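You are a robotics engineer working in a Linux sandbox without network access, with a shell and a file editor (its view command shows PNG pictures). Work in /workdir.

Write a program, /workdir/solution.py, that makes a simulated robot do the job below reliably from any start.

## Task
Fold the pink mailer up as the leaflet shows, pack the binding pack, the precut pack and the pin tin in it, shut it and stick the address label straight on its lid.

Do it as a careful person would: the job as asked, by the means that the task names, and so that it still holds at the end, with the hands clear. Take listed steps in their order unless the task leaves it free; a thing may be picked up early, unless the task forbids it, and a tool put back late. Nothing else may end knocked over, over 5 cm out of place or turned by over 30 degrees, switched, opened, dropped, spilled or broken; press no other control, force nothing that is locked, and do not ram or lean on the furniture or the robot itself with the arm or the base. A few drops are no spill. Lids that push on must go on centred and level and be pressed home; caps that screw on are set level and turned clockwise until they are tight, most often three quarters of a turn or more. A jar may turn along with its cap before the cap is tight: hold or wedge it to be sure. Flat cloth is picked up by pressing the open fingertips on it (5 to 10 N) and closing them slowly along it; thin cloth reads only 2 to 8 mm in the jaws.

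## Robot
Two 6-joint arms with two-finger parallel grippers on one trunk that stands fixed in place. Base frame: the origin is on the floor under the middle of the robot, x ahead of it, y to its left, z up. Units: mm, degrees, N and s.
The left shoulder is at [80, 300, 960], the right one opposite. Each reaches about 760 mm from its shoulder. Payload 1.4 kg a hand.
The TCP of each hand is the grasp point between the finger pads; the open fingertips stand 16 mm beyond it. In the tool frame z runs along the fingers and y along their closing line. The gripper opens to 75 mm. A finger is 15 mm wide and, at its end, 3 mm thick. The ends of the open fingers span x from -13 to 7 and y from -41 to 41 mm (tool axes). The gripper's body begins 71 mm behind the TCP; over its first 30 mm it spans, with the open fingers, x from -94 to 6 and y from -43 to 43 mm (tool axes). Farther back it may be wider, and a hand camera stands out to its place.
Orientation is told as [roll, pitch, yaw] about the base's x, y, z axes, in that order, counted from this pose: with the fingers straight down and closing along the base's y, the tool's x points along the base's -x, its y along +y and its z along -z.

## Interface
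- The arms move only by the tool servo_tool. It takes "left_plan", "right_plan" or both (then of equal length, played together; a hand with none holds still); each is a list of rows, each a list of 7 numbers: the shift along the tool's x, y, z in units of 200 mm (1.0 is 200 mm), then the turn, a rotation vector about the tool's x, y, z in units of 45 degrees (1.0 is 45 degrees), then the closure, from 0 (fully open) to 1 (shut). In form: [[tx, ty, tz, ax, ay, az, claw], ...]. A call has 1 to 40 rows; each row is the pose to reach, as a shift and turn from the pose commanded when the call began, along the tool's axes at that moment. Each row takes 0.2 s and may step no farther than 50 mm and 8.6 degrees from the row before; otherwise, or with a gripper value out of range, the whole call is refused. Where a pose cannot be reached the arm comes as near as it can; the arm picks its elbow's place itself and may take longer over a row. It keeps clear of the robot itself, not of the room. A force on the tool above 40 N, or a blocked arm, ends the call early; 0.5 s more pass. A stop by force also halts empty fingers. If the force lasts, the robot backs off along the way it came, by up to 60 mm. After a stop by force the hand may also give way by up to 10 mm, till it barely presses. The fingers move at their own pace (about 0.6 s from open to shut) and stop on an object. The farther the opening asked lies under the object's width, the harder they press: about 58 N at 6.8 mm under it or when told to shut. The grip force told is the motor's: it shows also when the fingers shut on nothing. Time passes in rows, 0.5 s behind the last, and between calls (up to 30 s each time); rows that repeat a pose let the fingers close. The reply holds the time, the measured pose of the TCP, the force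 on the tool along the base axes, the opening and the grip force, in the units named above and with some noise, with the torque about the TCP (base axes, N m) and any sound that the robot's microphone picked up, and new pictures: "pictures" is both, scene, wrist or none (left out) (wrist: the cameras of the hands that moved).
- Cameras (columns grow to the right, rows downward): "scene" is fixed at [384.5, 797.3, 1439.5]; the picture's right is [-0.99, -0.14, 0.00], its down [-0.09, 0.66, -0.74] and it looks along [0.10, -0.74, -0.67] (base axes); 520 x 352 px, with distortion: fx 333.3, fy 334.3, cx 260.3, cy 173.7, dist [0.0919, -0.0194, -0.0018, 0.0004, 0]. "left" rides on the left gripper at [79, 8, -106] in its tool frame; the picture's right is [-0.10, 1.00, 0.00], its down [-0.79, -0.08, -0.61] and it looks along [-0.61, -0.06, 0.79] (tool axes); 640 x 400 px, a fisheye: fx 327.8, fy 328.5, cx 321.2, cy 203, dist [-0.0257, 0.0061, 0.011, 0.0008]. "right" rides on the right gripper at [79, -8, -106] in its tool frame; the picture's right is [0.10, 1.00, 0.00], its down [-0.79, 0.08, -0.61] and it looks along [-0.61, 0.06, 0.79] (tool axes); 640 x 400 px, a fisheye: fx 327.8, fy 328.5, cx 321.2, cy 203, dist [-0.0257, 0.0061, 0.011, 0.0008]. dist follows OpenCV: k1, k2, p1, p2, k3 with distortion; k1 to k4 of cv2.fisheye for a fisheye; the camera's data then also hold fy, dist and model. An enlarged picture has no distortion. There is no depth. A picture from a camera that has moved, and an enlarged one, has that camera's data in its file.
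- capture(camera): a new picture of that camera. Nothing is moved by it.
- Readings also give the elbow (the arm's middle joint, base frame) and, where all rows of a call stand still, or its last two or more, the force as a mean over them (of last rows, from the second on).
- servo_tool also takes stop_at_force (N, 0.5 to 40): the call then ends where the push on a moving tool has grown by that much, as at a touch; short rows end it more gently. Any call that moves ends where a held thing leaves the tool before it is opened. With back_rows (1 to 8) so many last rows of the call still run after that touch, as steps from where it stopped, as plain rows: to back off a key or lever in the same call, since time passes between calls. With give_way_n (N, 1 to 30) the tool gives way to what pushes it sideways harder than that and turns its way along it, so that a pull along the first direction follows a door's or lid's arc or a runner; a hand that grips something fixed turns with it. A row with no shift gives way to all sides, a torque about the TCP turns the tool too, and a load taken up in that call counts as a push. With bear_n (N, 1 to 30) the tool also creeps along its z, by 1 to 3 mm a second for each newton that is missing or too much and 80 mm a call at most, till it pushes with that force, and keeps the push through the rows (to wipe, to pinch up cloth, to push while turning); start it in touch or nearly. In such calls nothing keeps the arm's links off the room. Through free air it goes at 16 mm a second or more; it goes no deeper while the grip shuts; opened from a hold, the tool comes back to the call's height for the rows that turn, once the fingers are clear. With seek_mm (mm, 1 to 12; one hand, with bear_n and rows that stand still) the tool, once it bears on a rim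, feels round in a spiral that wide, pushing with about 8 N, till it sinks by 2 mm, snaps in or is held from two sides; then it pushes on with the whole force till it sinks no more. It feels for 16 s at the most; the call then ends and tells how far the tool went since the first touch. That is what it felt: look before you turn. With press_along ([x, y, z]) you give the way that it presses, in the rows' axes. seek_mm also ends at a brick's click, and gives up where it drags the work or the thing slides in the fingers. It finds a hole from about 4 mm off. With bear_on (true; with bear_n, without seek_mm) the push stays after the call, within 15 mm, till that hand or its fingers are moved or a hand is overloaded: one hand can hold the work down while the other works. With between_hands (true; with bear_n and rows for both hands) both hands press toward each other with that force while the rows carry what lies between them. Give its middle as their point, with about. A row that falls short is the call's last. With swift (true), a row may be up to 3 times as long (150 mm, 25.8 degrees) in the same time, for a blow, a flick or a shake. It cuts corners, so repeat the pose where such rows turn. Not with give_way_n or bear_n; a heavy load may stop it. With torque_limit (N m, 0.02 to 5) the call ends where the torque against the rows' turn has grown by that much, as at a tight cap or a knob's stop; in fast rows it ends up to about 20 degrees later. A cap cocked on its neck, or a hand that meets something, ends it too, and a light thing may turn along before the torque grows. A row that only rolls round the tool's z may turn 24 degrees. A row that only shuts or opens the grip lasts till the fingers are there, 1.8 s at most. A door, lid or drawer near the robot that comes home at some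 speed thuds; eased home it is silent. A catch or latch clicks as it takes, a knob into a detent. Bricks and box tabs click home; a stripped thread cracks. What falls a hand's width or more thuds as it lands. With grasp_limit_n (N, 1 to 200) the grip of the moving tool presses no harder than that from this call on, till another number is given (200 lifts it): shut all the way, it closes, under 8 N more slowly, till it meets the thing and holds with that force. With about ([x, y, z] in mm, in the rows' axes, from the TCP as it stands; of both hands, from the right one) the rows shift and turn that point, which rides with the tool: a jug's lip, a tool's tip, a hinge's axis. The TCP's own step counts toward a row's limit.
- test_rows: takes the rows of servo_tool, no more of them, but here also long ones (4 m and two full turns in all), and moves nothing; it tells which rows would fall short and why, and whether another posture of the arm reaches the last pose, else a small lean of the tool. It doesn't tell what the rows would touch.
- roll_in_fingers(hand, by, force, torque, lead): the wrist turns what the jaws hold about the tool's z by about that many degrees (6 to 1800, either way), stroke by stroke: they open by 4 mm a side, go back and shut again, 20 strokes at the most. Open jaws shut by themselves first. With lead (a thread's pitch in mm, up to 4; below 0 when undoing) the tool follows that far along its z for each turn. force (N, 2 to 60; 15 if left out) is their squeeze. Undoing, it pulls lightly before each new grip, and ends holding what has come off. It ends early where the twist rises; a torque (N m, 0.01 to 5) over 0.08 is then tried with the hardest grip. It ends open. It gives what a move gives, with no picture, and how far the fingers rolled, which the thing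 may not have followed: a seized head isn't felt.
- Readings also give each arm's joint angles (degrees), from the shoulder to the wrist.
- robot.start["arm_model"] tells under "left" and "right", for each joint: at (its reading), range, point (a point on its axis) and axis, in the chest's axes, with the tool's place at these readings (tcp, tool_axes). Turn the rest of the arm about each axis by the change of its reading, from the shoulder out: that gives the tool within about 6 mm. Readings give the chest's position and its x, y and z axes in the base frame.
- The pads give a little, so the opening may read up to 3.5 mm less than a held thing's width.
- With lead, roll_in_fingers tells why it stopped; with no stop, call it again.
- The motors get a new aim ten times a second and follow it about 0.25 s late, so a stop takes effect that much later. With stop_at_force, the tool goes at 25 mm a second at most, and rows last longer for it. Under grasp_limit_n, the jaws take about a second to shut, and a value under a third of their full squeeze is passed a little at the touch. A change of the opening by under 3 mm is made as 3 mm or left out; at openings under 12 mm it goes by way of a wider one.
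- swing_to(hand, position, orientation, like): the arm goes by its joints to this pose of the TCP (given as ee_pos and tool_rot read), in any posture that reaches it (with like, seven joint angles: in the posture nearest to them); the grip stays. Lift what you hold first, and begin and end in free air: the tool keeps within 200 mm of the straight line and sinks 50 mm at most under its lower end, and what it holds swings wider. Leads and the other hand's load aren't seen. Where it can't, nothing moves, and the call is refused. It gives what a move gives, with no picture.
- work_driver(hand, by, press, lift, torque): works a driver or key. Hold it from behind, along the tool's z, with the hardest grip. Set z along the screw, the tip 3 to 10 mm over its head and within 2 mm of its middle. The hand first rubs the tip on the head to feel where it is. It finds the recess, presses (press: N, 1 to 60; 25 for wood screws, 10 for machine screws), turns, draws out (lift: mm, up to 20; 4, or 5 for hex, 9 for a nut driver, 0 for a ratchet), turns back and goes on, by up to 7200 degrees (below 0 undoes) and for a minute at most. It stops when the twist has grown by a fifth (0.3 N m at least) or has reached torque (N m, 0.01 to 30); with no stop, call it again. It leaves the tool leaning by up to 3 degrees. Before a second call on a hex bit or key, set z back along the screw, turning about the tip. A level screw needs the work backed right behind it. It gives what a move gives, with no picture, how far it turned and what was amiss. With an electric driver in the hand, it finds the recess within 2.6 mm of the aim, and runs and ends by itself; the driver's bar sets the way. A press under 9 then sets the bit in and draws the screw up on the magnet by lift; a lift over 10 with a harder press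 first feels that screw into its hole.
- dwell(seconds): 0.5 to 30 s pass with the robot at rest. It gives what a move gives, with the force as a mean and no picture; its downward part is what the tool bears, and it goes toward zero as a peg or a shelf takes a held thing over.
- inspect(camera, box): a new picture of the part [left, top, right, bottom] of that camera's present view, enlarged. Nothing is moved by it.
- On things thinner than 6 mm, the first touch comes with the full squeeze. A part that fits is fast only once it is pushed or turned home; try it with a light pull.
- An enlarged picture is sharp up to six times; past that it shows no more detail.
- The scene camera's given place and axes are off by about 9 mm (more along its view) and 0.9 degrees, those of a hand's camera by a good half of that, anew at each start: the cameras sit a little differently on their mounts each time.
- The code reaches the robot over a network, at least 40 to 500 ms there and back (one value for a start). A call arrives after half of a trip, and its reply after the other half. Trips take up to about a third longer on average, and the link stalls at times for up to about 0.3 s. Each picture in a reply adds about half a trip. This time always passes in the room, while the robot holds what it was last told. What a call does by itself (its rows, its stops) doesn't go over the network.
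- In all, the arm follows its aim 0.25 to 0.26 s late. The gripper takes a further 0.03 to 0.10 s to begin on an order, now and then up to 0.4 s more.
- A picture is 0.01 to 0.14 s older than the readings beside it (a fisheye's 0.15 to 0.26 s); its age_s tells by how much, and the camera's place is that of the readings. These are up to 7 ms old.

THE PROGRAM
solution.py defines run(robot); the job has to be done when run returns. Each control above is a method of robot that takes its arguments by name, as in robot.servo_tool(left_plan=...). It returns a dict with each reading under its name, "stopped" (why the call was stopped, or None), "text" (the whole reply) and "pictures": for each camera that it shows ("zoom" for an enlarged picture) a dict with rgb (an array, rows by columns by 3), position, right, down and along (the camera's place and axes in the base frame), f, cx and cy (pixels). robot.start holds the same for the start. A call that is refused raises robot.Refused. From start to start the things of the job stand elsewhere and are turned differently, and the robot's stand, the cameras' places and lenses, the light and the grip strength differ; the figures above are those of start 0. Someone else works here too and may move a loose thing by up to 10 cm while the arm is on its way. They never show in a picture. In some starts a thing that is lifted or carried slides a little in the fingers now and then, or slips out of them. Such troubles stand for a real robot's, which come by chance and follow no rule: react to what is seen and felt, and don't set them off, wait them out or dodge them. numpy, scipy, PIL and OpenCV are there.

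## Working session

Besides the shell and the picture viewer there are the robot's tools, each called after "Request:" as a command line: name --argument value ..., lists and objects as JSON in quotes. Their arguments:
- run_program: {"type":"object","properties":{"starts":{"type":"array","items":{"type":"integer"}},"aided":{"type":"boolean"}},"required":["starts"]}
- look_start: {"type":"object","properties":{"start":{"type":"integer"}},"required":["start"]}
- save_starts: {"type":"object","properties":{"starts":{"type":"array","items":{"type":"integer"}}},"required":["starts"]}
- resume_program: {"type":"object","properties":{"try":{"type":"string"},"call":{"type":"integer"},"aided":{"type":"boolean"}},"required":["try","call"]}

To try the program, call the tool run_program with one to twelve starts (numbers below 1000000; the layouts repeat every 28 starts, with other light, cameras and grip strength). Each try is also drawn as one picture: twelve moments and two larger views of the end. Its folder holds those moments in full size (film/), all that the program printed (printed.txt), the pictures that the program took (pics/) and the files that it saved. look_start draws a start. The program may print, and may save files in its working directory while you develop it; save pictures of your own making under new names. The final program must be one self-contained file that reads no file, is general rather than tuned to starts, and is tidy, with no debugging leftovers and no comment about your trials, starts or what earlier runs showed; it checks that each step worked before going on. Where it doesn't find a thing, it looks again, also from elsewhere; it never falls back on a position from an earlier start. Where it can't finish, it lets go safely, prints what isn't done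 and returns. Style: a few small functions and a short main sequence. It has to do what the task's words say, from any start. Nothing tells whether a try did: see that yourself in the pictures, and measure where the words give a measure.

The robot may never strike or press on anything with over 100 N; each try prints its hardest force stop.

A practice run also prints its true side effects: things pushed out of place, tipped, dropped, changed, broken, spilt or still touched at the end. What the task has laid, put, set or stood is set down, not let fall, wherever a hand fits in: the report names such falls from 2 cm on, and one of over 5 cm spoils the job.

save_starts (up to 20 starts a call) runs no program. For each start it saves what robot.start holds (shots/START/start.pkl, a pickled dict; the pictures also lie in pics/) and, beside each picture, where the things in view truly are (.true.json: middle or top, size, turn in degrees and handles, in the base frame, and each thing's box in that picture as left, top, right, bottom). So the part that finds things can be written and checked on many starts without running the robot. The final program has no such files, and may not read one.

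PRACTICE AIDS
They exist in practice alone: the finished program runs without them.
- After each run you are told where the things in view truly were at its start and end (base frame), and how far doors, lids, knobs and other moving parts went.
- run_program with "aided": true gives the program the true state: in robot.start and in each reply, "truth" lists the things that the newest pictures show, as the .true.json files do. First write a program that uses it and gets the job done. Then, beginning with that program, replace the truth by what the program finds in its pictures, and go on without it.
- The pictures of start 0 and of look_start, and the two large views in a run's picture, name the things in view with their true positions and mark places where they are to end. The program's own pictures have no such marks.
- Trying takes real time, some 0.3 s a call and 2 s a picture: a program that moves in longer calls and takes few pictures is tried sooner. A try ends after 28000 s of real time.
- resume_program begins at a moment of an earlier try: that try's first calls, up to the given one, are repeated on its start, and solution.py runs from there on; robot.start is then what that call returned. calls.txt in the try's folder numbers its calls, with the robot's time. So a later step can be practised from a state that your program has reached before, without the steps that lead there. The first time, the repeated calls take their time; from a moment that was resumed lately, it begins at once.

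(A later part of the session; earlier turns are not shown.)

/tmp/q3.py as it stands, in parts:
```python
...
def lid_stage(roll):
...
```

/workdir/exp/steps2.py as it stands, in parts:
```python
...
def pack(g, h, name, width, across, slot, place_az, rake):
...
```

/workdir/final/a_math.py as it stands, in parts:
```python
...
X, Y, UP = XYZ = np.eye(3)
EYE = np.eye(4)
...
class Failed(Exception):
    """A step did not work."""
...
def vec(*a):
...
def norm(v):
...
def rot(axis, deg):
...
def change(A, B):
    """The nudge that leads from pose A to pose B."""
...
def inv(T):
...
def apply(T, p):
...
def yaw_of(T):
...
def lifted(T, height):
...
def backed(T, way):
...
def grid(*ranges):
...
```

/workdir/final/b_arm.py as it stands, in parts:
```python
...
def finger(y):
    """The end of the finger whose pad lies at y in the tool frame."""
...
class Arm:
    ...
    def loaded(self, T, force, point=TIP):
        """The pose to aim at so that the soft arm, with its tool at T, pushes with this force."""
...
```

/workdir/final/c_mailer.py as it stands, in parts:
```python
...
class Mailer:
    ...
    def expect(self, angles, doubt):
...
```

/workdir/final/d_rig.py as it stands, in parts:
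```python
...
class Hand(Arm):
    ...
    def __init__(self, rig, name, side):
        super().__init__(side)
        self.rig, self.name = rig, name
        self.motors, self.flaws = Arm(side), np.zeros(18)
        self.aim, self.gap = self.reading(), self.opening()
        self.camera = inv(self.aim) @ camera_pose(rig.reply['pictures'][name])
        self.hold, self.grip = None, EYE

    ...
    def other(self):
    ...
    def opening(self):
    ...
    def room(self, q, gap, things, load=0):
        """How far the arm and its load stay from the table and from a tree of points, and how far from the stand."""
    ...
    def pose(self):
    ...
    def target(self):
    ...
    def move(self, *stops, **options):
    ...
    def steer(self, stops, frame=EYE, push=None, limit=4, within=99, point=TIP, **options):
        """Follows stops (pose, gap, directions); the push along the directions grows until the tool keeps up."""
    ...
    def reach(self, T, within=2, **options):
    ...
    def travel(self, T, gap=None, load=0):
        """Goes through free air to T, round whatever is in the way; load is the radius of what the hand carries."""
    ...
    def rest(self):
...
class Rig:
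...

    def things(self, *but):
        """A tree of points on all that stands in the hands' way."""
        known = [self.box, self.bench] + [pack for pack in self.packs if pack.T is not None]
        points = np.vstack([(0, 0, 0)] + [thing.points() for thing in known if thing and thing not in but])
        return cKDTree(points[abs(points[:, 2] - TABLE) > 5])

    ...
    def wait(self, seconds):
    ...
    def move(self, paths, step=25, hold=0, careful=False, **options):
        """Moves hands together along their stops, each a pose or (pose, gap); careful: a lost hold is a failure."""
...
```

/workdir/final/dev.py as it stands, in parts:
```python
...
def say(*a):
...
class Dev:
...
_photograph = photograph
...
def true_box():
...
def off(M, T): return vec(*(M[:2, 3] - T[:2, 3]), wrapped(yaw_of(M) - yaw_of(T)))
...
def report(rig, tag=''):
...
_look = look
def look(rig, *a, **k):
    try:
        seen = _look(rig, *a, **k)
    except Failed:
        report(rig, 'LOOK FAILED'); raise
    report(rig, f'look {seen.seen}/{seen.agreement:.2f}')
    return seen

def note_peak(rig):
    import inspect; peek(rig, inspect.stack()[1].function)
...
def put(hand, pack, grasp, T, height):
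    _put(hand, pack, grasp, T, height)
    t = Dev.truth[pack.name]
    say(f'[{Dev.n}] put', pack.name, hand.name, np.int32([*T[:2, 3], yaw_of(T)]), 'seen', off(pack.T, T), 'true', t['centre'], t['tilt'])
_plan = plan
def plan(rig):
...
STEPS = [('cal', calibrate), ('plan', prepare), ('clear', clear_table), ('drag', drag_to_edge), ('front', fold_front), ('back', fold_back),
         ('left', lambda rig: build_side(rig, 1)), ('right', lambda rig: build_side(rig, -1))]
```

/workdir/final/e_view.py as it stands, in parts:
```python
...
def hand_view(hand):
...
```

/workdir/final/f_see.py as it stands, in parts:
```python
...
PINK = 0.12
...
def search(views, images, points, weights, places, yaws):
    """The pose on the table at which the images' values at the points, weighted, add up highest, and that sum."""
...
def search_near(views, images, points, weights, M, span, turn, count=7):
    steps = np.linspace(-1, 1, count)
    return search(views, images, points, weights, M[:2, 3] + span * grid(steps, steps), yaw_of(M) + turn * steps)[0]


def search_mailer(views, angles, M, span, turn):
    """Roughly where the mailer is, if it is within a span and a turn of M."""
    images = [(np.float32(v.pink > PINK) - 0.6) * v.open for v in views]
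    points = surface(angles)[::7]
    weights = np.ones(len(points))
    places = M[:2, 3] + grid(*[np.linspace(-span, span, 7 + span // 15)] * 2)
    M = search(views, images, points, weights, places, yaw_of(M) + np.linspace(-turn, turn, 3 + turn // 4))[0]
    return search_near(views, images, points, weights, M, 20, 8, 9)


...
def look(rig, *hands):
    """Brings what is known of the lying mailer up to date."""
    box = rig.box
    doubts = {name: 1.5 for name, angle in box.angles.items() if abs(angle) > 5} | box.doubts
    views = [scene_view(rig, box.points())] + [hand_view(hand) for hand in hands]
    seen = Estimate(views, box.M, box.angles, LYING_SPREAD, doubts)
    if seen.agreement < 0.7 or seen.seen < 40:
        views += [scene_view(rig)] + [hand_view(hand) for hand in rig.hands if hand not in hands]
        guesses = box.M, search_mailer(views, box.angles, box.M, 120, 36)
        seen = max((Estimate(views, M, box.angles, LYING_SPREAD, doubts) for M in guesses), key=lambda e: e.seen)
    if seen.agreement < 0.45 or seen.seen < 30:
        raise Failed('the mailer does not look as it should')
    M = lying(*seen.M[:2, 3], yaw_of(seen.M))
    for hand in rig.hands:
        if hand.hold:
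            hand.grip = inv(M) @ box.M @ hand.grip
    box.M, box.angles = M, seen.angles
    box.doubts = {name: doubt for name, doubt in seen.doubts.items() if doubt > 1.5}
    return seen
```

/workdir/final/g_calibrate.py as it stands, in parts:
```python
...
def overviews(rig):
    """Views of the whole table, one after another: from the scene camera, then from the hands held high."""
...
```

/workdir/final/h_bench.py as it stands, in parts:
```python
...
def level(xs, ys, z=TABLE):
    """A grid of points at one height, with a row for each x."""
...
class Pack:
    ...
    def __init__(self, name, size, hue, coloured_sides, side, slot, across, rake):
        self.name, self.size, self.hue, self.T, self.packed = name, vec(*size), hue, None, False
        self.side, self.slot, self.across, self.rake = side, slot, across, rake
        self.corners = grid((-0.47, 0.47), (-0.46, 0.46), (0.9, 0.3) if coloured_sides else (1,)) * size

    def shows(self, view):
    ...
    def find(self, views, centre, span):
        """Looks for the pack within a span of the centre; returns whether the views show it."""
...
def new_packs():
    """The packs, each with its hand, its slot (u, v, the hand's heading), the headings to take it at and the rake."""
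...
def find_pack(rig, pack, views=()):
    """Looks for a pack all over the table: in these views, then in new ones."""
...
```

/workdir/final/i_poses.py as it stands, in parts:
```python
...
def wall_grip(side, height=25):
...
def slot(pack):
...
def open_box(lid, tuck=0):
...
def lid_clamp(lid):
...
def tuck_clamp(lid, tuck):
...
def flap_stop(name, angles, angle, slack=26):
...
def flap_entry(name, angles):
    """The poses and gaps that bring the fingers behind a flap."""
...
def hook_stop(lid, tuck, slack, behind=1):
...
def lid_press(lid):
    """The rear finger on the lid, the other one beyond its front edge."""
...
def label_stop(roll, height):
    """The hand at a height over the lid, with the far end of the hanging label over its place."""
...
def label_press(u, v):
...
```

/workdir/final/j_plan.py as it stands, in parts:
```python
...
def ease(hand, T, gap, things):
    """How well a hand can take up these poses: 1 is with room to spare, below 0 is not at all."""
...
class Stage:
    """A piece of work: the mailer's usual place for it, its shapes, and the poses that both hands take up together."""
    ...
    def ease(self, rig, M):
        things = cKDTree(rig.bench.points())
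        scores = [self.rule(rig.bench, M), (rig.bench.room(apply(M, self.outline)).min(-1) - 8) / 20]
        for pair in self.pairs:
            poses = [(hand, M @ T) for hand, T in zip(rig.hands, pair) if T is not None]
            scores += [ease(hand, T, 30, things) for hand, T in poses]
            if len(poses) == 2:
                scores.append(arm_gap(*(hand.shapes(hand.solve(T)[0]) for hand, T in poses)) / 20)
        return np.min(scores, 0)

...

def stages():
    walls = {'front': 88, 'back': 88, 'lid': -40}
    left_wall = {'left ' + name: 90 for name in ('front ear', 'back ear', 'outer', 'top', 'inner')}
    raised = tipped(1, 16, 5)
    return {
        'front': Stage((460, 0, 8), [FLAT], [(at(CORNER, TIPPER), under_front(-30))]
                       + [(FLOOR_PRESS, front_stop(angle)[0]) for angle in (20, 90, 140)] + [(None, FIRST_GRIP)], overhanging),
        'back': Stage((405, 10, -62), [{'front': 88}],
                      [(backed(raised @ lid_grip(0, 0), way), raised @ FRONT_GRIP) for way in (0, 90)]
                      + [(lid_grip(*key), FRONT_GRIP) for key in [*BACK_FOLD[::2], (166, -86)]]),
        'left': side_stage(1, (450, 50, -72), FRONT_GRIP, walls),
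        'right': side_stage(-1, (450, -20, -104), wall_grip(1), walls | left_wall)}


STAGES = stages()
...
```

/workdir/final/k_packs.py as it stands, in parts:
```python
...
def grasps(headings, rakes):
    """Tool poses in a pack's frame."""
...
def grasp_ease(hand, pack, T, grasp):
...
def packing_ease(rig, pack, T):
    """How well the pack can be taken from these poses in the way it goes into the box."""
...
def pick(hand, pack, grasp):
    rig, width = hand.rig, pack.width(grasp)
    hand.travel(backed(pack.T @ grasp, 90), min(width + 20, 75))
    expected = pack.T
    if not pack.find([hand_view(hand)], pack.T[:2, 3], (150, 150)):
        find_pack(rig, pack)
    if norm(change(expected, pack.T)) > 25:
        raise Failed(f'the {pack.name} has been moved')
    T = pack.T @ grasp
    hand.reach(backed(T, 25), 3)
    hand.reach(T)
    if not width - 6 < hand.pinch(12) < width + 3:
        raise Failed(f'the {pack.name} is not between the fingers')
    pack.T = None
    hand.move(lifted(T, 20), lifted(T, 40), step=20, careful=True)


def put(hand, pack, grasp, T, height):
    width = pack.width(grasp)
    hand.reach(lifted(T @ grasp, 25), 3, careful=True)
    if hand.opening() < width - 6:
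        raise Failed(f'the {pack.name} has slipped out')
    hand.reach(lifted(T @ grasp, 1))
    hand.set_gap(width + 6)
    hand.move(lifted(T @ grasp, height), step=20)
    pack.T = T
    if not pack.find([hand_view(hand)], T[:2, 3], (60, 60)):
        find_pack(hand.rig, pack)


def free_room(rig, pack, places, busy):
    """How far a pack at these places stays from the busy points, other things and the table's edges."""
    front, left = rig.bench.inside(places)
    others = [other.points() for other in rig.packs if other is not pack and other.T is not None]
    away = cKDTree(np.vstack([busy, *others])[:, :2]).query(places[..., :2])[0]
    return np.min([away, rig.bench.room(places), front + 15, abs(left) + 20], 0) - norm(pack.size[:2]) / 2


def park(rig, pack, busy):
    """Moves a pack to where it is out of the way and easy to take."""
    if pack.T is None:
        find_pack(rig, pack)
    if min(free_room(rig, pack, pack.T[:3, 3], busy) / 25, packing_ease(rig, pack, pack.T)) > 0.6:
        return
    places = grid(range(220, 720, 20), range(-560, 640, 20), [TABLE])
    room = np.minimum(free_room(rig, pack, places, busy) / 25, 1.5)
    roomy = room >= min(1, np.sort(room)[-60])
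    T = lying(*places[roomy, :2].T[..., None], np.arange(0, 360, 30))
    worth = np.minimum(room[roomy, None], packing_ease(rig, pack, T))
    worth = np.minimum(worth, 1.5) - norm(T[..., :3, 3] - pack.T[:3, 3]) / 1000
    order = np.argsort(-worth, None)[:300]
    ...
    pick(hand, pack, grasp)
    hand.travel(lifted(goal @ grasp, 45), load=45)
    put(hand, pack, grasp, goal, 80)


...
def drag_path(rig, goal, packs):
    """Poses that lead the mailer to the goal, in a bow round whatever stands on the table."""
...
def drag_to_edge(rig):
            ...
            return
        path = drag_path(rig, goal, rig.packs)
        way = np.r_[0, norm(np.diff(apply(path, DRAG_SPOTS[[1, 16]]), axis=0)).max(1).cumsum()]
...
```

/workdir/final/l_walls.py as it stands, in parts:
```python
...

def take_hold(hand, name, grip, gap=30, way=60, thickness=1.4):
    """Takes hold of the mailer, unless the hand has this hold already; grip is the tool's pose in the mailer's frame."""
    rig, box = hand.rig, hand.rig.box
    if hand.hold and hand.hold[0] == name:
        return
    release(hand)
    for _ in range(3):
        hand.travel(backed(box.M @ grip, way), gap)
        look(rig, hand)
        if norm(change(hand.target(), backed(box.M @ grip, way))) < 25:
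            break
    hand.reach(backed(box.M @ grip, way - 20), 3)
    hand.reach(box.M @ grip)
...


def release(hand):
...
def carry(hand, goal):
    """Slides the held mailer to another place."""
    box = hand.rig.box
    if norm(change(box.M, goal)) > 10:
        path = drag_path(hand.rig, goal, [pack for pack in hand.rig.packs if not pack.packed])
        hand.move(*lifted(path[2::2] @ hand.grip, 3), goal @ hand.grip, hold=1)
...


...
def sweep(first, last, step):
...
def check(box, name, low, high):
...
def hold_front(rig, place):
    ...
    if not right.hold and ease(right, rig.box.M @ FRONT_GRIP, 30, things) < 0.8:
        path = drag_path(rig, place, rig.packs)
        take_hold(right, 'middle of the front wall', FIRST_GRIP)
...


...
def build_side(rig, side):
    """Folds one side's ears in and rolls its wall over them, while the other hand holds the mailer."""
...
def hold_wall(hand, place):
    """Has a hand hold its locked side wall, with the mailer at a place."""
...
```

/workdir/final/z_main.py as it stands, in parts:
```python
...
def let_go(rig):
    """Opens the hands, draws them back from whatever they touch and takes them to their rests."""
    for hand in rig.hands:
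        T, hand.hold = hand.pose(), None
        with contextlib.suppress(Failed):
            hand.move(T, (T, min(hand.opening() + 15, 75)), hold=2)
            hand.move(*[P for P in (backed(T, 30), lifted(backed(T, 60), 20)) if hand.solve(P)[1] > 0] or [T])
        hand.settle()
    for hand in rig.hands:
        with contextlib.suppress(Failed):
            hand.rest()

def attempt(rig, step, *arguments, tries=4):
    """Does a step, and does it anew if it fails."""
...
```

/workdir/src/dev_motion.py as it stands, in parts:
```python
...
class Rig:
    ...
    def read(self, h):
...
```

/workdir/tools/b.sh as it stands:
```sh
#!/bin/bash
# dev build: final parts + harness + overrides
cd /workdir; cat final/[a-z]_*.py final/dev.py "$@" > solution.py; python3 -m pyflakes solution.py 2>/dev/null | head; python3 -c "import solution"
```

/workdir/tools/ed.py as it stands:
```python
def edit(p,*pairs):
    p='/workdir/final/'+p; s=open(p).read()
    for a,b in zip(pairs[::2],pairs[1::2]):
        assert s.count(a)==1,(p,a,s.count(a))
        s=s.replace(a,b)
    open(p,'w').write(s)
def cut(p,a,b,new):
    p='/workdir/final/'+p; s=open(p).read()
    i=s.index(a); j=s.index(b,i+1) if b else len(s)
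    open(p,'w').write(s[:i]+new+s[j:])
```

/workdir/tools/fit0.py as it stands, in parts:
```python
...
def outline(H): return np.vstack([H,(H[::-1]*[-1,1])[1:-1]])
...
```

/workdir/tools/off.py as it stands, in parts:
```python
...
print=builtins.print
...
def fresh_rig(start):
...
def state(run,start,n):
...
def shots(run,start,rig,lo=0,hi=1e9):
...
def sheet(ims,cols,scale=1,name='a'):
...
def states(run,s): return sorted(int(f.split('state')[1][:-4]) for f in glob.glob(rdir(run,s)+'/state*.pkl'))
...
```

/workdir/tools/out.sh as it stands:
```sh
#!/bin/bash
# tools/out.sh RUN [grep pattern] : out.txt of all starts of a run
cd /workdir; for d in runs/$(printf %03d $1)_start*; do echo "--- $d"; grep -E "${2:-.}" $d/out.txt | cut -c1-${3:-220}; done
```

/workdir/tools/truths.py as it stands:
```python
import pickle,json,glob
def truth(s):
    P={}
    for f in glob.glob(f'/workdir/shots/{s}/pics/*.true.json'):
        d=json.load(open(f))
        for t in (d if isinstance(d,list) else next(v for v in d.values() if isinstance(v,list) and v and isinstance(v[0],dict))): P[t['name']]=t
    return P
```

```bash
cd /workdir && python3 - <<'E'
import sys; sys.path.insert(0,'tools')
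from ed import *
edit('j_plan.py',
"""        scores = [self.rule(rig.bench, M), (rig.bench.room(apply(M, self.outline)).min(-1) - 8) / 20]
""","""        room = rig.bench.room(apply(M, self.outline)) + np.maximum(self.outline[:, 2] - 90, 0)
        scores = [self.rule(rig.bench, M), (room.min(-1) - 8) / 20]
""",
"""def stages():
""","""def lid_stage(usual):
    forward, upright, clamp = open_box(15), open_box(-8, 84), tuck_clamp(-8, 84)

    def wrapping(name, angles):
        return [flap_entry(name, angles)[0][0], flap_stop(name, angles, 0)[0], flap_stop(name, angles, 150)[0]]

    pairs = [(lifted(slot(pack), height), None)[::pack.side] for pack in new_packs() for height in (0, 100)]
    pairs += [(backed(lid_clamp(-42), 80), None)] + [(lid_clamp(15), T) for T in wrapping('tuck', forward)]
    pairs += [(lid_clamp(-8), T) for T in wrapping('right wing', upright)] + [(T, clamp) for T in wrapping('left wing', upright)]
    pairs += [(None, lifted(hook_stop(-8, 84, 18)[0], 25))]
    pairs += [(label_press(0, 25), pose(-way * Y) @ label_stop(roll, 13)) for roll in (90, -90) for way in (0, 22)]
    return Stage(usual, [open_box(-42)], pairs)


def stages():
""",
"""wall_grip(1), walls | left_wall)}""","""wall_grip(1), walls | left_wall),
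        'lid': lid_stage((425, -40, -77))}""")
edit('h_bench.py',"self.name, self.size, self.hue, self.T, self.packed = name, vec(*size), hue, None, False","self.name, self.size, self.hue, self.T = name, vec(*size), hue, None")
edit('d_rig.py',"self.hold, self.grip = None, EYE","self.hold, self.grip, self.load = None, EYE, None",
"""        known = [self.box, self.bench] + [pack for pack in self.packs if pack.T is not None]
        points = np.vstack([(0, 0, 0)] + [thing.points() for thing in known if thing and thing not in but])
""","""        known = [self.box, self.bench, *self.loose_packs()]
        points = np.vstack([(0, 0, 0)] + [thing.points() for thing in known if thing and thing not in but])
""",
"""    def things(self, *but):""","""    def loose_packs(self):
        return [pack for pack in self.packs if pack.T is not None]

    def things(self, *but):""")
edit('k_packs.py',
"""    pack.T = None
    hand.move(lifted(T, 20)""","""    hand.load, pack.T = (pack, grasp, pack.T), None
    hand.move(lifted(T, 20)""",
"""    hand.move(lifted(T @ grasp, height), step=20)
    pack.T = T
    if not pack.find([hand_view(hand)], T[:2, 3], (60, 60)):
        find_pack(hand.rig, pack)
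""","""    hand.load = None
    hand.move(lifted(T @ grasp, height), step=20)


def put_on_table(hand, pack, grasp, T):
    hand.travel(lifted(T @ grasp, 45), load=45)
    put(hand, pack, grasp, T, 80)
    pack.T = T
    if not pack.find([hand_view(hand)], T[:2, 3], (60, 60)):
        find_pack(hand.rig, pack)
""",
"""    hand.travel(lifted(goal @ grasp, 45), load=45)
    put(hand, pack, grasp, goal, 80)
""","""    put_on_table(hand, pack, grasp, goal)
""",
"for other in rig.packs if other is not pack and other.T is not None]","for other in rig.loose_packs() if other is not pack]",
"path = drag_path(rig, goal, rig.packs)","path = drag_path(rig, goal, rig.loose_packs())")
edit('l_walls.py',
"""def take_hold(""","""def approach(hand, T, gap, load=0):
    \"\"\"Goes to a pose in the mailer's frame and looks from there; follows the mailer if it has been moved.\"\"\"
    for _ in range(3):
        hand.travel(hand.rig.box.M @ T, gap, load)
        views = look(hand.rig, hand)
        if norm(change(hand.target(), hand.rig.box.M @ T)) < 25:
            return views
    raise Failed('the mailer does not stay in its place')


def take_hold(""",
"""    for _ in range(3):
        hand.travel(backed(box.M @ grip, way), gap)
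        look(rig, hand)
        if norm(change(hand.target(), backed(box.M @ grip, way))) < 25:
            break
""","""    approach(hand, backed(grip, way), gap)
""",
"""    rig, box = hand.rig, hand.rig.box
    if hand.hold and""","""    box = hand.rig.box
    if hand.hold and""",
"[pack for pack in hand.rig.packs if not pack.packed]","hand.rig.loose_packs()",
"path = drag_path(rig, place, rig.packs)","path = drag_path(rig, place, rig.loose_packs())")
edit('f_see.py',"""if doubt > 1.5}
    return seen""","""if doubt > 1.5}
    note_look(rig, seen)
    return views""",
'''"""Brings what is known of the lying mailer up to date."""''','''"""Brings what is known of the lying mailer up to date; returns the views taken for it."""''')
edit('dev.py',"""    try:
        seen = _look(rig, *a, **k)
    except Failed:
        report(rig, 'LOOK FAILED'); raise
    report(rig, f'look {seen.seen}/{seen.agreement:.2f}')
    return seen
""","""    try:
        return _look(rig, *a, **k)
    except Failed:
        report(rig, 'LOOK FAILED'); raise
def note_look(rig, seen): report(rig, f'look {seen.seen}/{seen.agreement:.2f}')
""",
"""    t = Dev.truth[pack.name]
    say(f'[{Dev.n}] put', pack.name, hand.name, np.int32([*T[:2, 3], yaw_of(T)]), 'seen', off(pack.T, T), 'true', t['centre'], t['tilt'])
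""","""    hand_view(hand); t = Dev.truth[pack.name]
    say(f'[{Dev.n}] put', pack.name, hand.name, np.int32([*T[:2, 3], yaw_of(T)]), 'true', t['centre'], t['tilt'], 'in box', apply(inv(true_box()[0]), t['centre']))
""",
"""('right', lambda rig: build_side(rig, -1))]""","""('right', lambda rig: build_side(rig, -1)),
         ('pack', lambda rig: [attempt(rig, stow, p) for p in rig.packs]), ('tuck', fold_tuck), ('rwing', fold_right_wing), ('lwing', fold_left_wing), ('shut', shut)]""")
edit('z_main.py',"""        T, hand.hold = hand.pose(), None
        with contextlib.suppress(Failed):
""","""        with contextlib.suppress(Failed):
            if hand.load and hand.opening() > 20:
                put_on_table(hand, *hand.load)
        T, hand.hold, hand.load = hand.pose(), None, None
        with contextlib.suppress(Failed):
""",'''"""Opens the hands, draws''','''"""Sets down what the hands carry, opens them, draws''')
open('/workdir/final/m_lid.py','w').write('''

# ---------------------------------------------------------------- packing

def place_box(rig):
    """Has the open box stand free where it can be packed and shut."""
    stage, place = STAGES['lid'], rig.places['lid']
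    look(rig)
    if stage.ease(rig, rig.box.M) < min(stage.ease(rig, place), 1) - 0.5:
        hold_wall(rig.left, place)
    release(rig.left)


def lies_in_box(hand, pack):
    views = approach(hand, lifted(slot(pack), 100), hand.gap)
    inside = apply(hand.rig.box.M, level(np.arange(-84, 85, 2), np.arange(-54, 55, 2), 16))
    return max(view.plan(pack.shows(view), inside).mean() for view in views) > 0.03


def stow(rig, pack):
    """Puts a pack into its slot in the box."""
    hand = rig.hand(pack.side)
    place_box(rig)
    hand.other.rest()
    if pack.T is None:
        if lies_in_box(hand, pack):
            return
        find_pack(rig, pack)
    if packing_ease(rig, pack, pack.T) < 0.2:
        park(rig, pack, rig.box.points())
        hand.other.rest()
    grasp = max(grasps(pack.across, [pack.rake]), key=lambda G: grasp_ease(hand, pack, pack.T, G))
    pick(hand, pack, grasp)
    approach(hand, lifted(slot(pack), 95), 0, 45)
    put(hand, pack, grasp, rig.box.M @ slot(pack) @ inv(grasp), 100)
    if not lies_in_box(hand, pack):
        raise Failed(f'the {pack.name} is not in the box')


# ---------------------------------------------------------------- the lid

def hold_lid(rig, lid):
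    """Has the left hand hold the lid, across its flat wing, at this angle."""
    left, box = rig.left, rig.box
    if not left.hold:
        rig.right.rest()
        place_box(rig)
        take_hold(left, 'lid', lid_clamp(box.angles['lid']), 40, 90)
    left.move(*[box.M @ lid_clamp(angle) for angle in sweep(box.angles['lid'], lid, 8)], step=15, hold=1)
    left.grip = lid_clamp(lid)
    left.reach(box.M @ left.grip, 3)
    box.expect({'lid': lid}, 4)


def wrap_flap(hand, name, peak):
    """Pushes a flap of the lid round with one finger, and pinches it over against the other."""
    rig, box, holder = hand.rig, hand.rig.box, hand.other
    approach(hand, *flap_entry(name, box.angles)[0])
    angles, held = box.angles, inv(holder.pose()) @ box.M
    hand.move(*[(box.M @ T, gap) for T, gap in flap_entry(name, angles)], step=20)
    box.expect({name: 45}, 25)
    stops = [flap_stop(name, angles, a, np.interp(a, (peak - 35, peak - 5), (26, 0))) for a in sweep(angles[name], peak, 15)]
    hand.steer(stops, lambda: holder.pose() @ held, limit=5, within=5)
    note_peak(rig)
    rig.wait(30)
    leave = [(box.M @ T, gap) for T, gap, _ in (flap_stop(name, angles, share * peak) for share in (0.86, 0.7, 0.52))]
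    hand.move(*leave, (backed(leave[-1][0], 45), 74), step=15)
    box.expect({name: 0.6 * peak}, 8)
    box.expect({'lid': angles['lid']}, 4)
    look(rig, hand)


def fold_flap(hand, name, wanted):
    box, peak = hand.rig.box, wanted / 0.6
    for _ in range(4):
        if box.angles[name] < wanted - 6:
            wrap_flap(hand, name, peak)
            peak = min(peak + np.clip((wanted - box.angles[name]) / 0.6, 5, 15), 175)
    check(box, name, wanted - 8, 115)


def fold_tuck(rig):
    hold_lid(rig, 15)
    fold_flap(rig.right, 'tuck', 84)


def fold_right_wing(rig):
    hold_lid(rig, -8)
    fold_flap(rig.right, 'right wing', 92)


def fold_left_wing(rig):
    look(rig)
    take_hold(rig.right, 'tuck', tuck_clamp(rig.box.angles['lid'], rig.box.angles['tuck']), 40, 55)
    release(rig.left)
    fold_flap(rig.left, 'left wing', 92)


def hook_lid(rig):
    """Pinches the tuck in against the lid, and leads it down behind the front wall."""
    right, box = rig.right, rig.box
    T, gap, _ = hook_stop(box.angles['lid'], box.angles['tuck'], 18, 6)
    approach(right, backed(T, 25), gap)
    lid, tuck = box.angles['lid'], box.angles['tuck']
    T, gap, _ = hook_stop(lid, tuck, 18, 6)
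    right.move((box.M @ T, gap), step=15, hold=1)
    pinched = np.clip(60, lid, lid + 29)
    stops = [hook_stop(lid + (pinched - lid) * t * t, tuck + (121 - tuck) * min(1.3 * t, 1), 18 * (1 - t))
             for t in (0.32, 0.55, 0.78, 1)]
    box.expect({'lid': 45}, 25)
    for stop in stops + [hook_stop(angle, 121, 0) for angle in sweep(pinched, 68, 10)[1:]]:
        right.steer([stop], box.M, limit=3, within=3, step=8); note_peak(rig)


def shut(rig):
    right, box = rig.right, rig.box
    rig.left.rest()
    release(right)
    box.expect({'lid': box.angles['lid']}, 8)
    look(rig, right)
    if box.angles['lid'] < 70:
        hook_lid(rig)
    else:
        approach(right, lifted(lid_press(70)[0], 20), 39)
    pad = finger(-27)
    right.steer([lid_press(angle) for angle in (70, 73, 77, 83, 90)], box.M, limit=3, within=3, point=pad, step=8)
    T = box.M @ lid_press(90)[0]
    note_peak(rig)
    for force in (4, 8, 14):
        right.move(right.loaded(T, -force * UP, pad), hold=2)
    right.move(T, lifted(T, 90), step=15)
    box.expect({'lid': 88}, 8)
    box.expect({'tuck': 90}, 4)
    rig.wait(10)
    look(rig, right)
    check(box, 'lid', 86, 97)
''')
E
cat > exp/f1.py <<'E'
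def patch(rig):
    plan(rig)
    for h in rig.hands: h.load = None
E
tools/b.sh exp/f1.py
```

```text
(no output)
```

Request:
resume_program --try "064_start5" --call 627 --aided true

```text
start 5: the program ran to its end; ended at 1552 s after 262 calls; force stops 0; side effects: none; picture: runs/065_start5/film.png
truly, at the start (base frame, mm): pink mailer middle [442.0, -127.0, 741.0], turned -95.0 degrees; binding pack middle [499.0, -459.0, 748.0], turned 156.0 degrees; pink mailer inside top [446.0, -128.0, 742.0], turned -95.0 degrees; precut pack middle [550.0, 180.0, 748.0], turned -150.0 degrees; pin tin middle [643.0, 91.0, 748.0], turned 71.0 degrees; address label middle [668.0, -369.0, 815.0], turned -89.0 degrees; pink mailer right front ear middle [344.0, -235.0, 741.0], turned to -0.0 degrees (shut 90.0, open 0.0); pink mailer right inner wall middle [425.0, -317.0, 741.0], turned to 0.0 degrees (shut 90.0, open 0.0); pink mailer right wall top middle [428.0, -284.0, 741.0], turned to 0.0 degrees (shut 90.0, open 0.0); pink mailer right outer wall middle [431.0, -251.0, 741.0], turned to -0.0 degrees (shut 90.0, open 0.0); pink mailer front wall middle [353.0, -119.0, 741.0], turned to 0.0 degrees (shut 90.0, open 0.0); pink mailer right back ear middle [519.0, -252.0, 741.0], turned to 0.0 degrees (shut 90.0, open 0.0); pink mailer back wall middle [531.0, -135.0, 741.0], turned to -0.0 degrees (shut 90.0, open 0.0); pink mailer right lid wing middle [611.0, -252.0, 741.0], turned to 0.0 degrees (shut 90.0, open 0.0); pink mailer left front ear middle [365.0, -3.0, 741.0], turned to -0.0 degrees (shut 90.0, open 0.0); pink mailer left outer wall middle [454.0, -3.0, 741.0], turned to -0.0 degrees (shut 90.0, open 0.0)
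truly, at the end (base frame, mm): pink mailer middle [422.0, -39.0, 741.0], turned -84.0 degrees; address label middle [668.0, -369.0, 815.0], turned -89.0 degrees; pink mailer lid middle [422.0, -39.0, 801.0], turned to 90.9 degrees (shut 90.0, open 0.0); pink mailer right wall top middle [432.0, -130.0, 803.0], turned to 87.7 degrees (shut 90.0, open 0.0); pink mailer front wall middle [364.0, -46.0, 772.0], turned to 89.2 degrees (shut 90.0, open 0.0); pink mailer tuck flap middle [366.0, -46.0, 771.0], turned to 88.8 degrees (shut 90.0, open 0.0); pink mailer right lid wing middle [431.0, -124.0, 778.0], turned to 90.4 degrees (shut 90.0, open 0.0); pink mailer right outer wall middle [433.0, -132.0, 772.0], turned to 89.6 degrees (shut 90.0, open 0.0); pink mailer left wall top middle [412.0, 51.0, 803.0], turned to 88.1 degrees (shut 90.0, open 0.0); pink mailer back wall middle [480.0, -33.0, 772.0], turned to 91.2 degrees (shut 90.0, open 0.0); pink mailer left inner wall middle [412.0, 49.0, 773.0], turned to 91.4 degrees (shut 90.0, open 0.0); pink mailer left outer wall middle [412.0, 54.0, 772.0], turned to 89.6 degrees (shut 90.0, open 0.0)
truly, parts that move: pink mailer right front ear turns from 90 (shut) to 0 (open) degrees: -0 at the start, -0.1 to 146.3 on the way, 89.5 at the end; pink mailer right inner wall turns from 90 (shut) to 0 (open) degrees: 0 at the start, 0 to 108.2 on the way, 91.8 at the end; pink mailer right wall top turns from 90 (shut) to 0 (open) degrees: 0 at the start, 0 to 104.1 on the way, 87.7 at the end; pink mailer right outer wall turns from 90 (shut) to 0 (open) degrees: -0 at the start, -0 to 90.4 on the way, 89.6 at the end; pink mailer front wall turns from 90 (shut) to 0 (open) degrees: 0 at the start, 0 to 89.5 on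 the way, 89.2 at the end; pink mailer right back ear turns from 90 (shut) to 0 (open) degrees: 0 at the start, -38.9 to 142.1 on the way, 89.5 at the end; pink mailer back wall turns from 90 (shut) to 0 (open) degrees: -0 at the start, -0 to 94.9 on the way, 91.2 at the end; pink mailer right lid wing turns from 90 (shut) to 0 (open) degrees: 0 at the start, 0 to 151 on the way, 90.4 at the end
```

```bash
cd /workdir && tools/out.sh 65 . 200 | tail -75
```

```text
--- runs/065_start5
resumed (0, -64, '/workdir/runs/064_start5/state627.pkl')
[361.   0.] 268 [('front', [542, 18, 4], 0.6), ('back', [465, 55, -54], 1.1), ('left', [450, 50, -72], 1.1), ('right', [450, -20, -104], 1.7), ('lid', [441, -40, -81], 0.7)]
[628] look 85/0.86 true [ 439  -12  741 -104    0] off [11.2 -5.3  0.1] lid=-41
[652] look 200/0.85 true [429 -36 741 -81   0] off [11.9 -4.7 -0.6] lid=-42
[660] put binding pack right [446 -48   8] true [433.0, -43.0, 750.0] 0 in box [ 7.5  2.9 10. ]
[665] look 198/0.86 true [429 -36 741 -81   0] off [11.9 -5.  -0.5] lid=-42
[666] look 110/0.85 true [429 -36 741 -81   0] off [10.8 -4.5 -0.2] lid=-42
[686] look 247/0.74 true [429 -36 741 -81   0] off [10.7 -4.9 -0.3] lid=-42
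[694] put pin tin left [449 -92   8] true [441.0, -92.0, 750.0] 0 in box [57.2  3.1 10. ]
[699] look 154/0.84 true [429 -36 741 -81   0] off [10.4 -4.9 -0.3] rt=88(91) lid=-42
[700] look 107/0.82 true [429 -36 741 -81   0] off [11.2 -6.8 -0.3] rt=88(91) lid=-42
[714] look 159/0.74 true [429 -36 741 -81   0] off [11.2 -4.8 -0.5] rt=88(92) lid=-42
[720] put precut pack left [435   5 -81] true [422.0, 8.0, 750.0] 0 in box [-44.6  -0.   10. ]
[728] look 270/0.74 true [429 -36 741 -81   0] off [11.3 -4.9 -0.5] rt=88(92) lid=-42
== 8 pack done: call 728 t=1254 cpu=6
[729] look 111/0.78 true [429 -36 741 -81   0] off [11.2 -5.8 -0.5] rt=88(92) lid=-42
[734] look 147/0.76 true [429 -36 741 -81   0] off [10.8 -4.3 -0.6] rt=88(92) lid=-42
[745] look 141/0.75 true [429 -36 741 -81   0] off [11.8 -1.9 -0.8] rt=88(92) lid=14
[761] peek wrap_flap true [429 -38 741 -81   0] off [11.8  0.1 -0.8] rt=88(92) lid=15 tuck=139(45)
[769] look 207/0.64 true [430 -37 741 -81   0] off [10.6 -2.6 -0.3] rt=88(92) lid=15 tuck=84
== 9 tuck done: call 769 t=1336 cpu=8
[776] look 146/0.82 true [429 -38 741 -81   0] off [11.7 -3.  -0.3] rt=88(92) lid=-7 tuck=84
[790] peek wrap_flap true [427 -37 741 -81   0] off [13.7 -4.  -0.3] rt=88(92) rw=151(45) lid=-8 tuck=84
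[795] look 140/0.79 true [428 -37 741 -81   0] off [11.3 -3.9 -0.6] rt=88(92) rw=90 lid=-7 tuck=84
== 10 rwing done: call 795 t=1399 cpu=9
[796] look 54/0.72 true [428 -37 741 -81   0] off [10.3 -4.4 -0.4] rt=88(92) rw=90 lid=-7 tuck=84
[801] look 193/0.84 true [428 -37 741 -81   0] off [10.6 -2.9 -0.7] rt=88(92) rw=90 lid=-7 tuck=84
[812] look 138/0.72 true [428 -37 741 -81   0] off [11.2 -6.7 -0.6] rt=88(92) rw=90 lid=-7 tuck=84
[827] peek wrap_flap true [426 -38 741 -82   0] off [13.2 -5.7  0.4] rt=88(92) rw=90 lw=153(45) lid=-8 tuck=86
[832] look 150/0.74 true [427 -39 741 -82   0] off [11.7 -5.7 -0. ] rt=88(92) rw=90 lw=91 lid=-8 tuck=85
== 11 lwing done: call 832 t=1477 cpu=10
[839] look 181/0.81 true [427 -39 741 -82   0] off [10.6 -3.5 -0.5] rt=88(91) rw=90 li=92(88) lw=91 lid=-8 tuck=84
[845] look 182/0.76 true [427 -39 741 -82   0] off [11.4 -2.9 -0.2] rt=88(91) rw=90 li=92(88) lw=91 lid=-8 tuck=84
[848] peek hook_lid true [427 -39 741 -82   0] off [11.4 -2.9 -0.2] rt=88(91) rw=90 li=92(88) lw=91 lid=-5(45) tuck=99(85)
[851] peek hook_lid true [427 -39 741 -82   0] off [11.4 -2.9 -0.2] rt=88(91) rw=90 li=92(88) lw=91 lid=0(45) tuck=105(85)
[853] peek hook_lid true [427 -39 741 -82   0] off [11.4 -2.9 -0.2] rt=88(91) rw=90 li=92(88) lw=91 lid=10(45) tuck=118(85)
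[855] peek hook_lid true [427 -39 741 -82   0] off [11.4 -2.9 -0.2] rt=88(91) rw=90 li=92(88) lw=91 lid=19(45) tuck=118(85)
[857] peek hook_lid true [427 -39 741 -82   0] off [11.4 -2.9 -0.2] rt=88(91) rw=90 li=92(88) lw=91 lid=29(45) tuck=120(85)
[859] peek hook_lid true [427 -39 741 -82   0] off [11.4 -2.9 -0.2] rt=88(91) rw=90 li=92(88) lw=91 lid=38(45) tuck=121(85)
[861] peek hook_lid true [427 -39 741 -82   0] off [11.4 -2.9 -0.2] rt=88(91) rw=90 li=92(88) lw=91 lid=47 tuck=121(85)
[863] peek hook_lid true [427 -38 741 -82   0] off [11.4 -3.9 -0.2] rt=88(91) rw=90 li=92(88) lw=91 lid=55(45) tuck=122(85)
[868] peek hook_lid true [427 -38 741 -82   0] off [11.4 -3.9 -0.2] rt=88(91) rw=90 li=92(88) lw=91 lid=64(45) tuck=120(85)
[878] peek shut true [423 -39 741 -84   0] off [15.4 -2.9  1.8] rt=88(91) rw=90 li=92(88) lw=91 lid=87(45) tuck=93(85)
[889] look 225/0.70 true [422 -39 741 -84   0] off [11.3 -0.7  0.7] rt=88(91) rw=90 lo=90(93) li=91(88) lw=91 lid=91(87) tuck=89
== 12 shut done: call 889 t=1552 cpu=14
```

View /workdir/runs/065_start5/film.png

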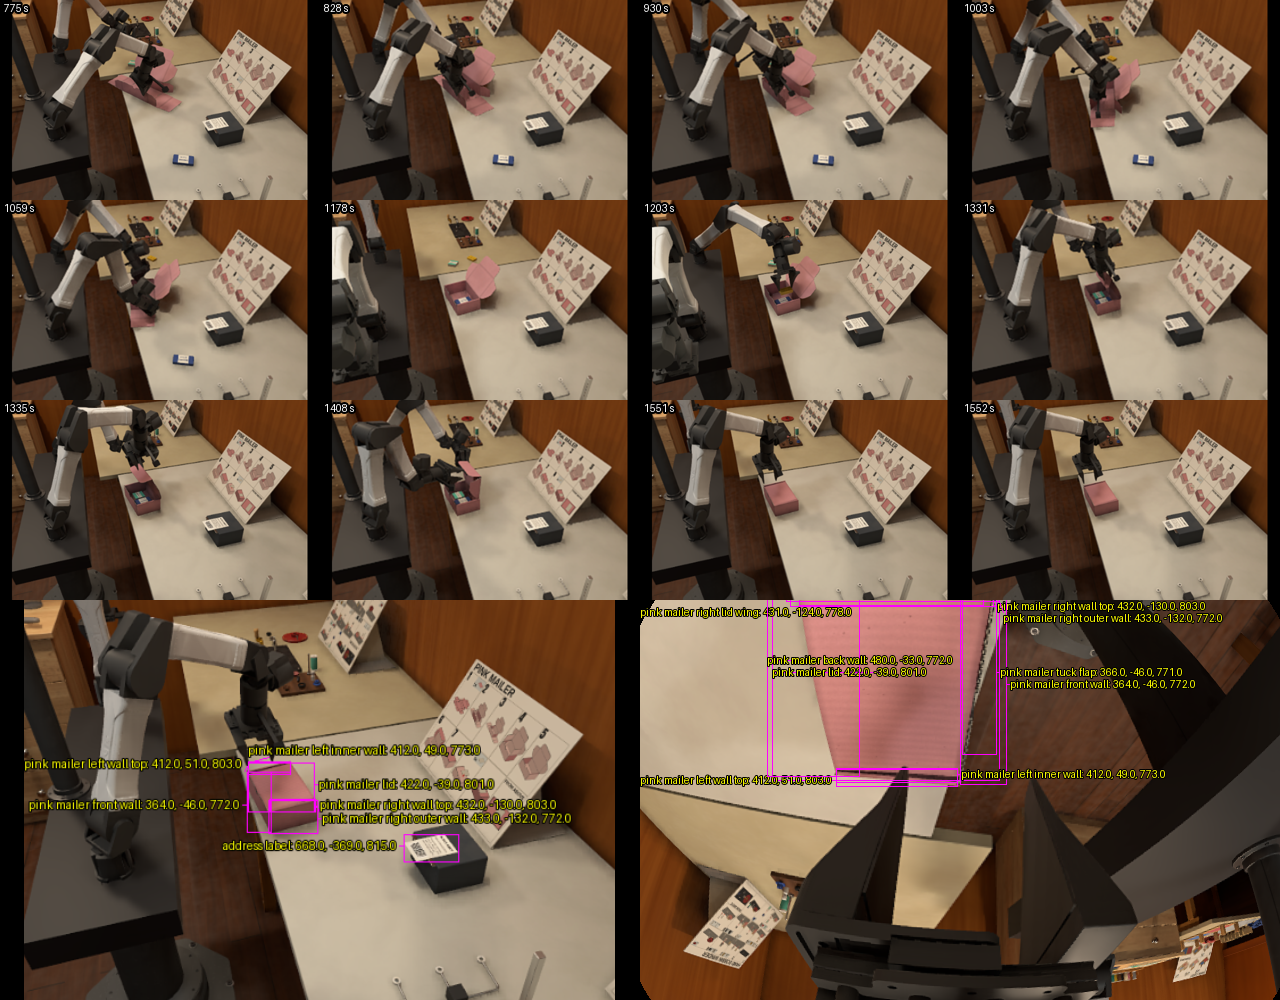

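```bash
cd /workdir
cat > /tmp/q5.py <<'E'
exec(open('/workdir/tools/off.py').read())
ims=[]
for s in (1,4,5,10,14,20,22,25):
    ns=states(59,s); rig=state(59,s,ns[-1])[0]; Dev.rig=rig
    t=truth(s)['address label']; F=pose(t['centre'],rot(UP,t['yaw']))
    V=[(n,c,v) for n,c,v,r in shots(59,s,rig,ns[0]+1) if c!='left']
    print(s,ns,[(n,c) for n,c,v in V])
    for n,c,v in V[:4]:
        P=apply(F,level(np.arange(-90,90,1.5),np.arange(-90,135,1.5),0))
        im=np.clip(v.plan(v.colour,P)/v.bright*200,0,255).astype(np.uint8)
        ims.append(im)
sheet(ims,8,1)
E
python3 /tmp/q5.py
```

```text
1 [223, 254] [(224, 'scene'), (243, 'right'), (247, 'right'), (252, 'right')]
4 [110, 141] [(111, 'scene'), (130, 'right'), (134, 'right'), (139, 'right')]
5 [108, 139] [(109, 'scene'), (128, 'right'), (132, 'right'), (137, 'right')]
10 [113, 144] [(114, 'scene'), (133, 'right'), (137, 'right'), (142, 'right')]
14 [107, 138] [(108, 'scene'), (127, 'right'), (131, 'right'), (136, 'right')]
20 [114, 145] [(115, 'scene'), (134, 'right'), (138, 'right'), (143, 'right')]
22 [110, 141] [(111, 'scene'), (130, 'right'), (134, 'right'), (139, 'right')]
25 [108, 139] [(109, 'scene'), (128, 'right'), (132, 'right'), (137, 'right')]
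```

View /workdir/view/a.png

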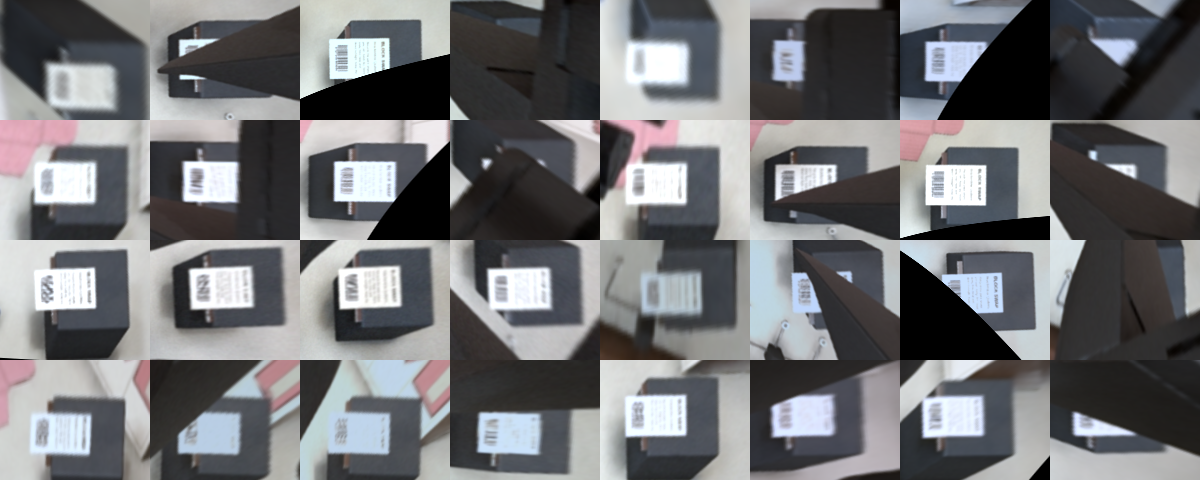

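```bash
cd /workdir && python3 - <<'E'
import sys; sys.path.insert(0,'tools')
from ed import *
edit('f_see.py',"""    return search(views, images, points, weights, M[:2, 3] + span * grid(steps, steps), yaw_of(M) + turn * steps)[0]
""","""    return search(views, images, points, weights, M[:2, 3] + span * grid(steps, steps), yaw_of(M) + turn * steps)
""","return search_near(views, images, points, weights, M, 20, 8, 9)","return search_near(views, images, points, weights, M, 20, 8, 9)[0]")
open('/workdir/final/n_label.py','w').write('''

# ---------------------------------------------------------------- the label

FEEDER, LID = 75, 62


def label_pattern(height, band, front):
    """Points in a band about the label's outline, from a place near its front on: weighted up inside, down outside."""
    step = band / 3
    points = grid(np.arange(-54 + step / 2, 54, step), np.arange(69 - step / 2, front, -step), [height])
    outside = (abs(points[:, :2]) - (30, 45)).max(1)
    points, inside = points[abs(outside) < band], outside[abs(outside) < band] < 0
    return points, np.where(inside, 1 / inside.sum(), -1 / (~inside).sum())


def whiteness(view, height):
    """What sets the label off from the dark feeder, or from the pink lid."""
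    return np.clip(view.light / view.bright / 0.7 if height == FEEDER else 1 - view.pink / (2 * PINK), 0, 1)


def fit_label(views, L, height):
    """The pose near L of the label at this height, and how well its edges stand out there."""
    images = [whiteness(view, height) for view in views]
    for band, span in ((18, 24), (9, 8), (4.5, 3), (4.5, 1)):
        L, score = search_near(views, images, *label_pattern(height, band, -15 if height == FEEDER else -69), L, span, 0.6 * span)
    return L, score / len(views)


def find_label(rig):
    places = grid(range(300, 800, 14), range(-560, 300, 14))
    for view in overviews(rig):
        L = search([view], [whiteness(view, FEEDER)], *label_pattern(FEEDER, 24, -15), places, range(0, 360, 12))[0]
        L, score = fit_label([view], L, FEEDER)
        if score > 0.25:
            return L
    raise Failed('the label was not found')
''')
E
tools/b.sh exp/f1.py; cat > /tmp/q6.py <<'E'
exec(open('/workdir/tools/off.py').read())
places = grid(range(300, 800, 14), range(-560, 300, 14))
def go(v,F):
    t0=time.time()
    L,s0 = search([v], [whiteness(v, FEEDER)], *label_pattern(FEEDER, 24, -15), places, range(0, 360, 12))
    L,s=fit_label([v],L,FEEDER)
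    return f'{s0:.2f} {s:.2f} {np.int32(off(L,F))}'
for s in (1,4,5,10,14,20,22,25):
    ns=states(59,s); rig=state(59,s,ns[-1])[0]; Dev.rig=rig
    t=truth(s)['address label']; F=pose(t['centre'],rot(UP,t['yaw']))
    print(s,*[c[0]+' '+go(v,F)+' |' for n,c,v,r in shots(59,s,rig,ns[0]+1)])
for s in range(28):
    rig=fresh_rig(s); t=truth(s)['address label']; F=pose(t['centre'],rot(UP,t['yaw']))
    v=S._photograph(rig,'scene',{'pictures':{'p':rig.robot.start['pictures']['scene']}})
    print(s,go(v,F),end=' | ')
E
time python3 /tmp/q6.py
```

```text
1 s 0.50 0.37 [195 685  74] | l 0.58 0.36 [ -48  224 -101] | l 0.54 0.34 [234 698  76] | l 0.61 0.37 [ -27  186 -129] | r 0.62 0.35 [278 167  35] | r 0.63 0.37 [154 -34 -79] | r 0.64 0.42 [283 148   9] |
4 s 0.37 0.20 [-372  498 -156] | l 0.52 0.35 [-358  310 -132] | l 0.55 0.29 [-361  203  -93] | l 0.65 0.31 [-240  181 -118] | r 0.57 0.34 [ 72 123 -89] | r 0.68 0.39 [-77 -78 -26] | r 0.64 0.38 [ 58 109 -28] |
5 s 0.40 0.19 [-299   46 -154] | l 0.57 0.42 [  60 -196  -55] | l 0.56 0.20 [-308  174  -74] | l 0.62 0.30 [-209  173 -119] | r 0.54 0.33 [-289  472  133] | r 0.64 0.47 [-285    4  -99] | r 0.62 0.35 [-231  569   81] |
10 s 0.52 0.26 [-98 271 -91] | l 0.61 0.34 [237 538  12] | l 0.55 0.35 [-162  293   33] | l 0.64 0.40 [ -36  165 -136] | r 0.53 0.35 [-196  424  154] | r 0.60 0.28 [112 -74 -12] | r 0.68 0.40 [ -38  600 -172] |
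14 s 0.63 0.40 [190 -67 -32] | l 0.60 0.30 [264 454  -9] | l 0.54 0.30 [-222  158  -83] | l 0.71 0.42 [-85  57 -78] | r 0.55 0.35 [-224  327  131] | r 0.61 0.37 [  96 -166  -23] | r 0.67 0.42 [-83 497  80] |
20 s 0.48 0.37 [-191  691  101] | l 0.62 0.39 [ -47  257 -165] | l 0.52 0.27 [-163  254 -114] | l 0.66 0.30 [  -7  216 -173] | r 0.56 0.31 [329 295 -12] | r 0.64 0.34 [159 -22 -56] | r 0.66 0.42 [-26 627  50] |
22 s 0.63 0.40 [  38 -315  -69] | l 0.60 0.30 [119 343  15] | l 0.58 0.31 [-316   77  -62] | l 0.64 0.35 [-203  -23  -51] | r 0.51 0.35 [-275  297  162] | r 0.63 0.29 [ -24 -246  -45] | r 0.66 0.42 [-203  400  106] |
25 s 0.62 0.41 [ 100 -125  -39] | l 0.60 0.31 [ 69 342  -7] | l 0.61 0.35 [-333   81  -81] | l 0.61 0.37 [-246  -34 -158] | r 0.57 0.35 [ -13    7 -177] | r 0.69 0.47 [-343  335   88] | r 0.60 0.38 [-241  402  165] |
0 0.47 0.23 [-160  -26  173] | 1 0.59 0.30 [  48  207 -145] | 2 0.44 0.18 [-340  -69 -111] | 3 0.49 0.24 [-184 -193  -79] | 4 0.48 0.23 [-233  -72 -175] | 5 0.52 0.23 [-285  607   -7] | 6 0.47 0.25 [-261 -139 -123] | 7 0.43 0.23 [-286 -225 -142] | 8 0.48 0.26 [-317  442  101] | 9 0.56 0.27 [  69  -14 -145] | 10 0.53 0.21 [  70  448 -160] | 11 0.47 0.24 [-287  410  154] | 12 0.54 0.21 [-254  -90  129] | 13 0.41 0.25 [-214  210  171] | 14 0.62 0.40 [170 -86 -33] | 15 0.59 0.36 [-301 -183 -131] | 16 0.51 0.36 [-141 -165  -89] | 17 0.41 0.17 [-311   76 -147] | 18 0.46 0.26 [-219  206  172] | 19 0.58 0.26 [ -29   -3 -159] | 20 0.57 0.26 [-96  86  85] | 21 0.51 0.18 [-299   -9   35] | 22 0.63 0.41 [  58 -287  -67] | 23 0.58 0.27 [123 232 157] | 24 0.48 0.26 [-282   90  126] | 25 0.61 0.41 [  87 -146  -39] | 26 0.55 0.28 [-194    5   -2] | 27 0.43 0.34 [-296  675  103] | 
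real	1m22.475s
user	1m11.526s
sys	0m10.266s
```

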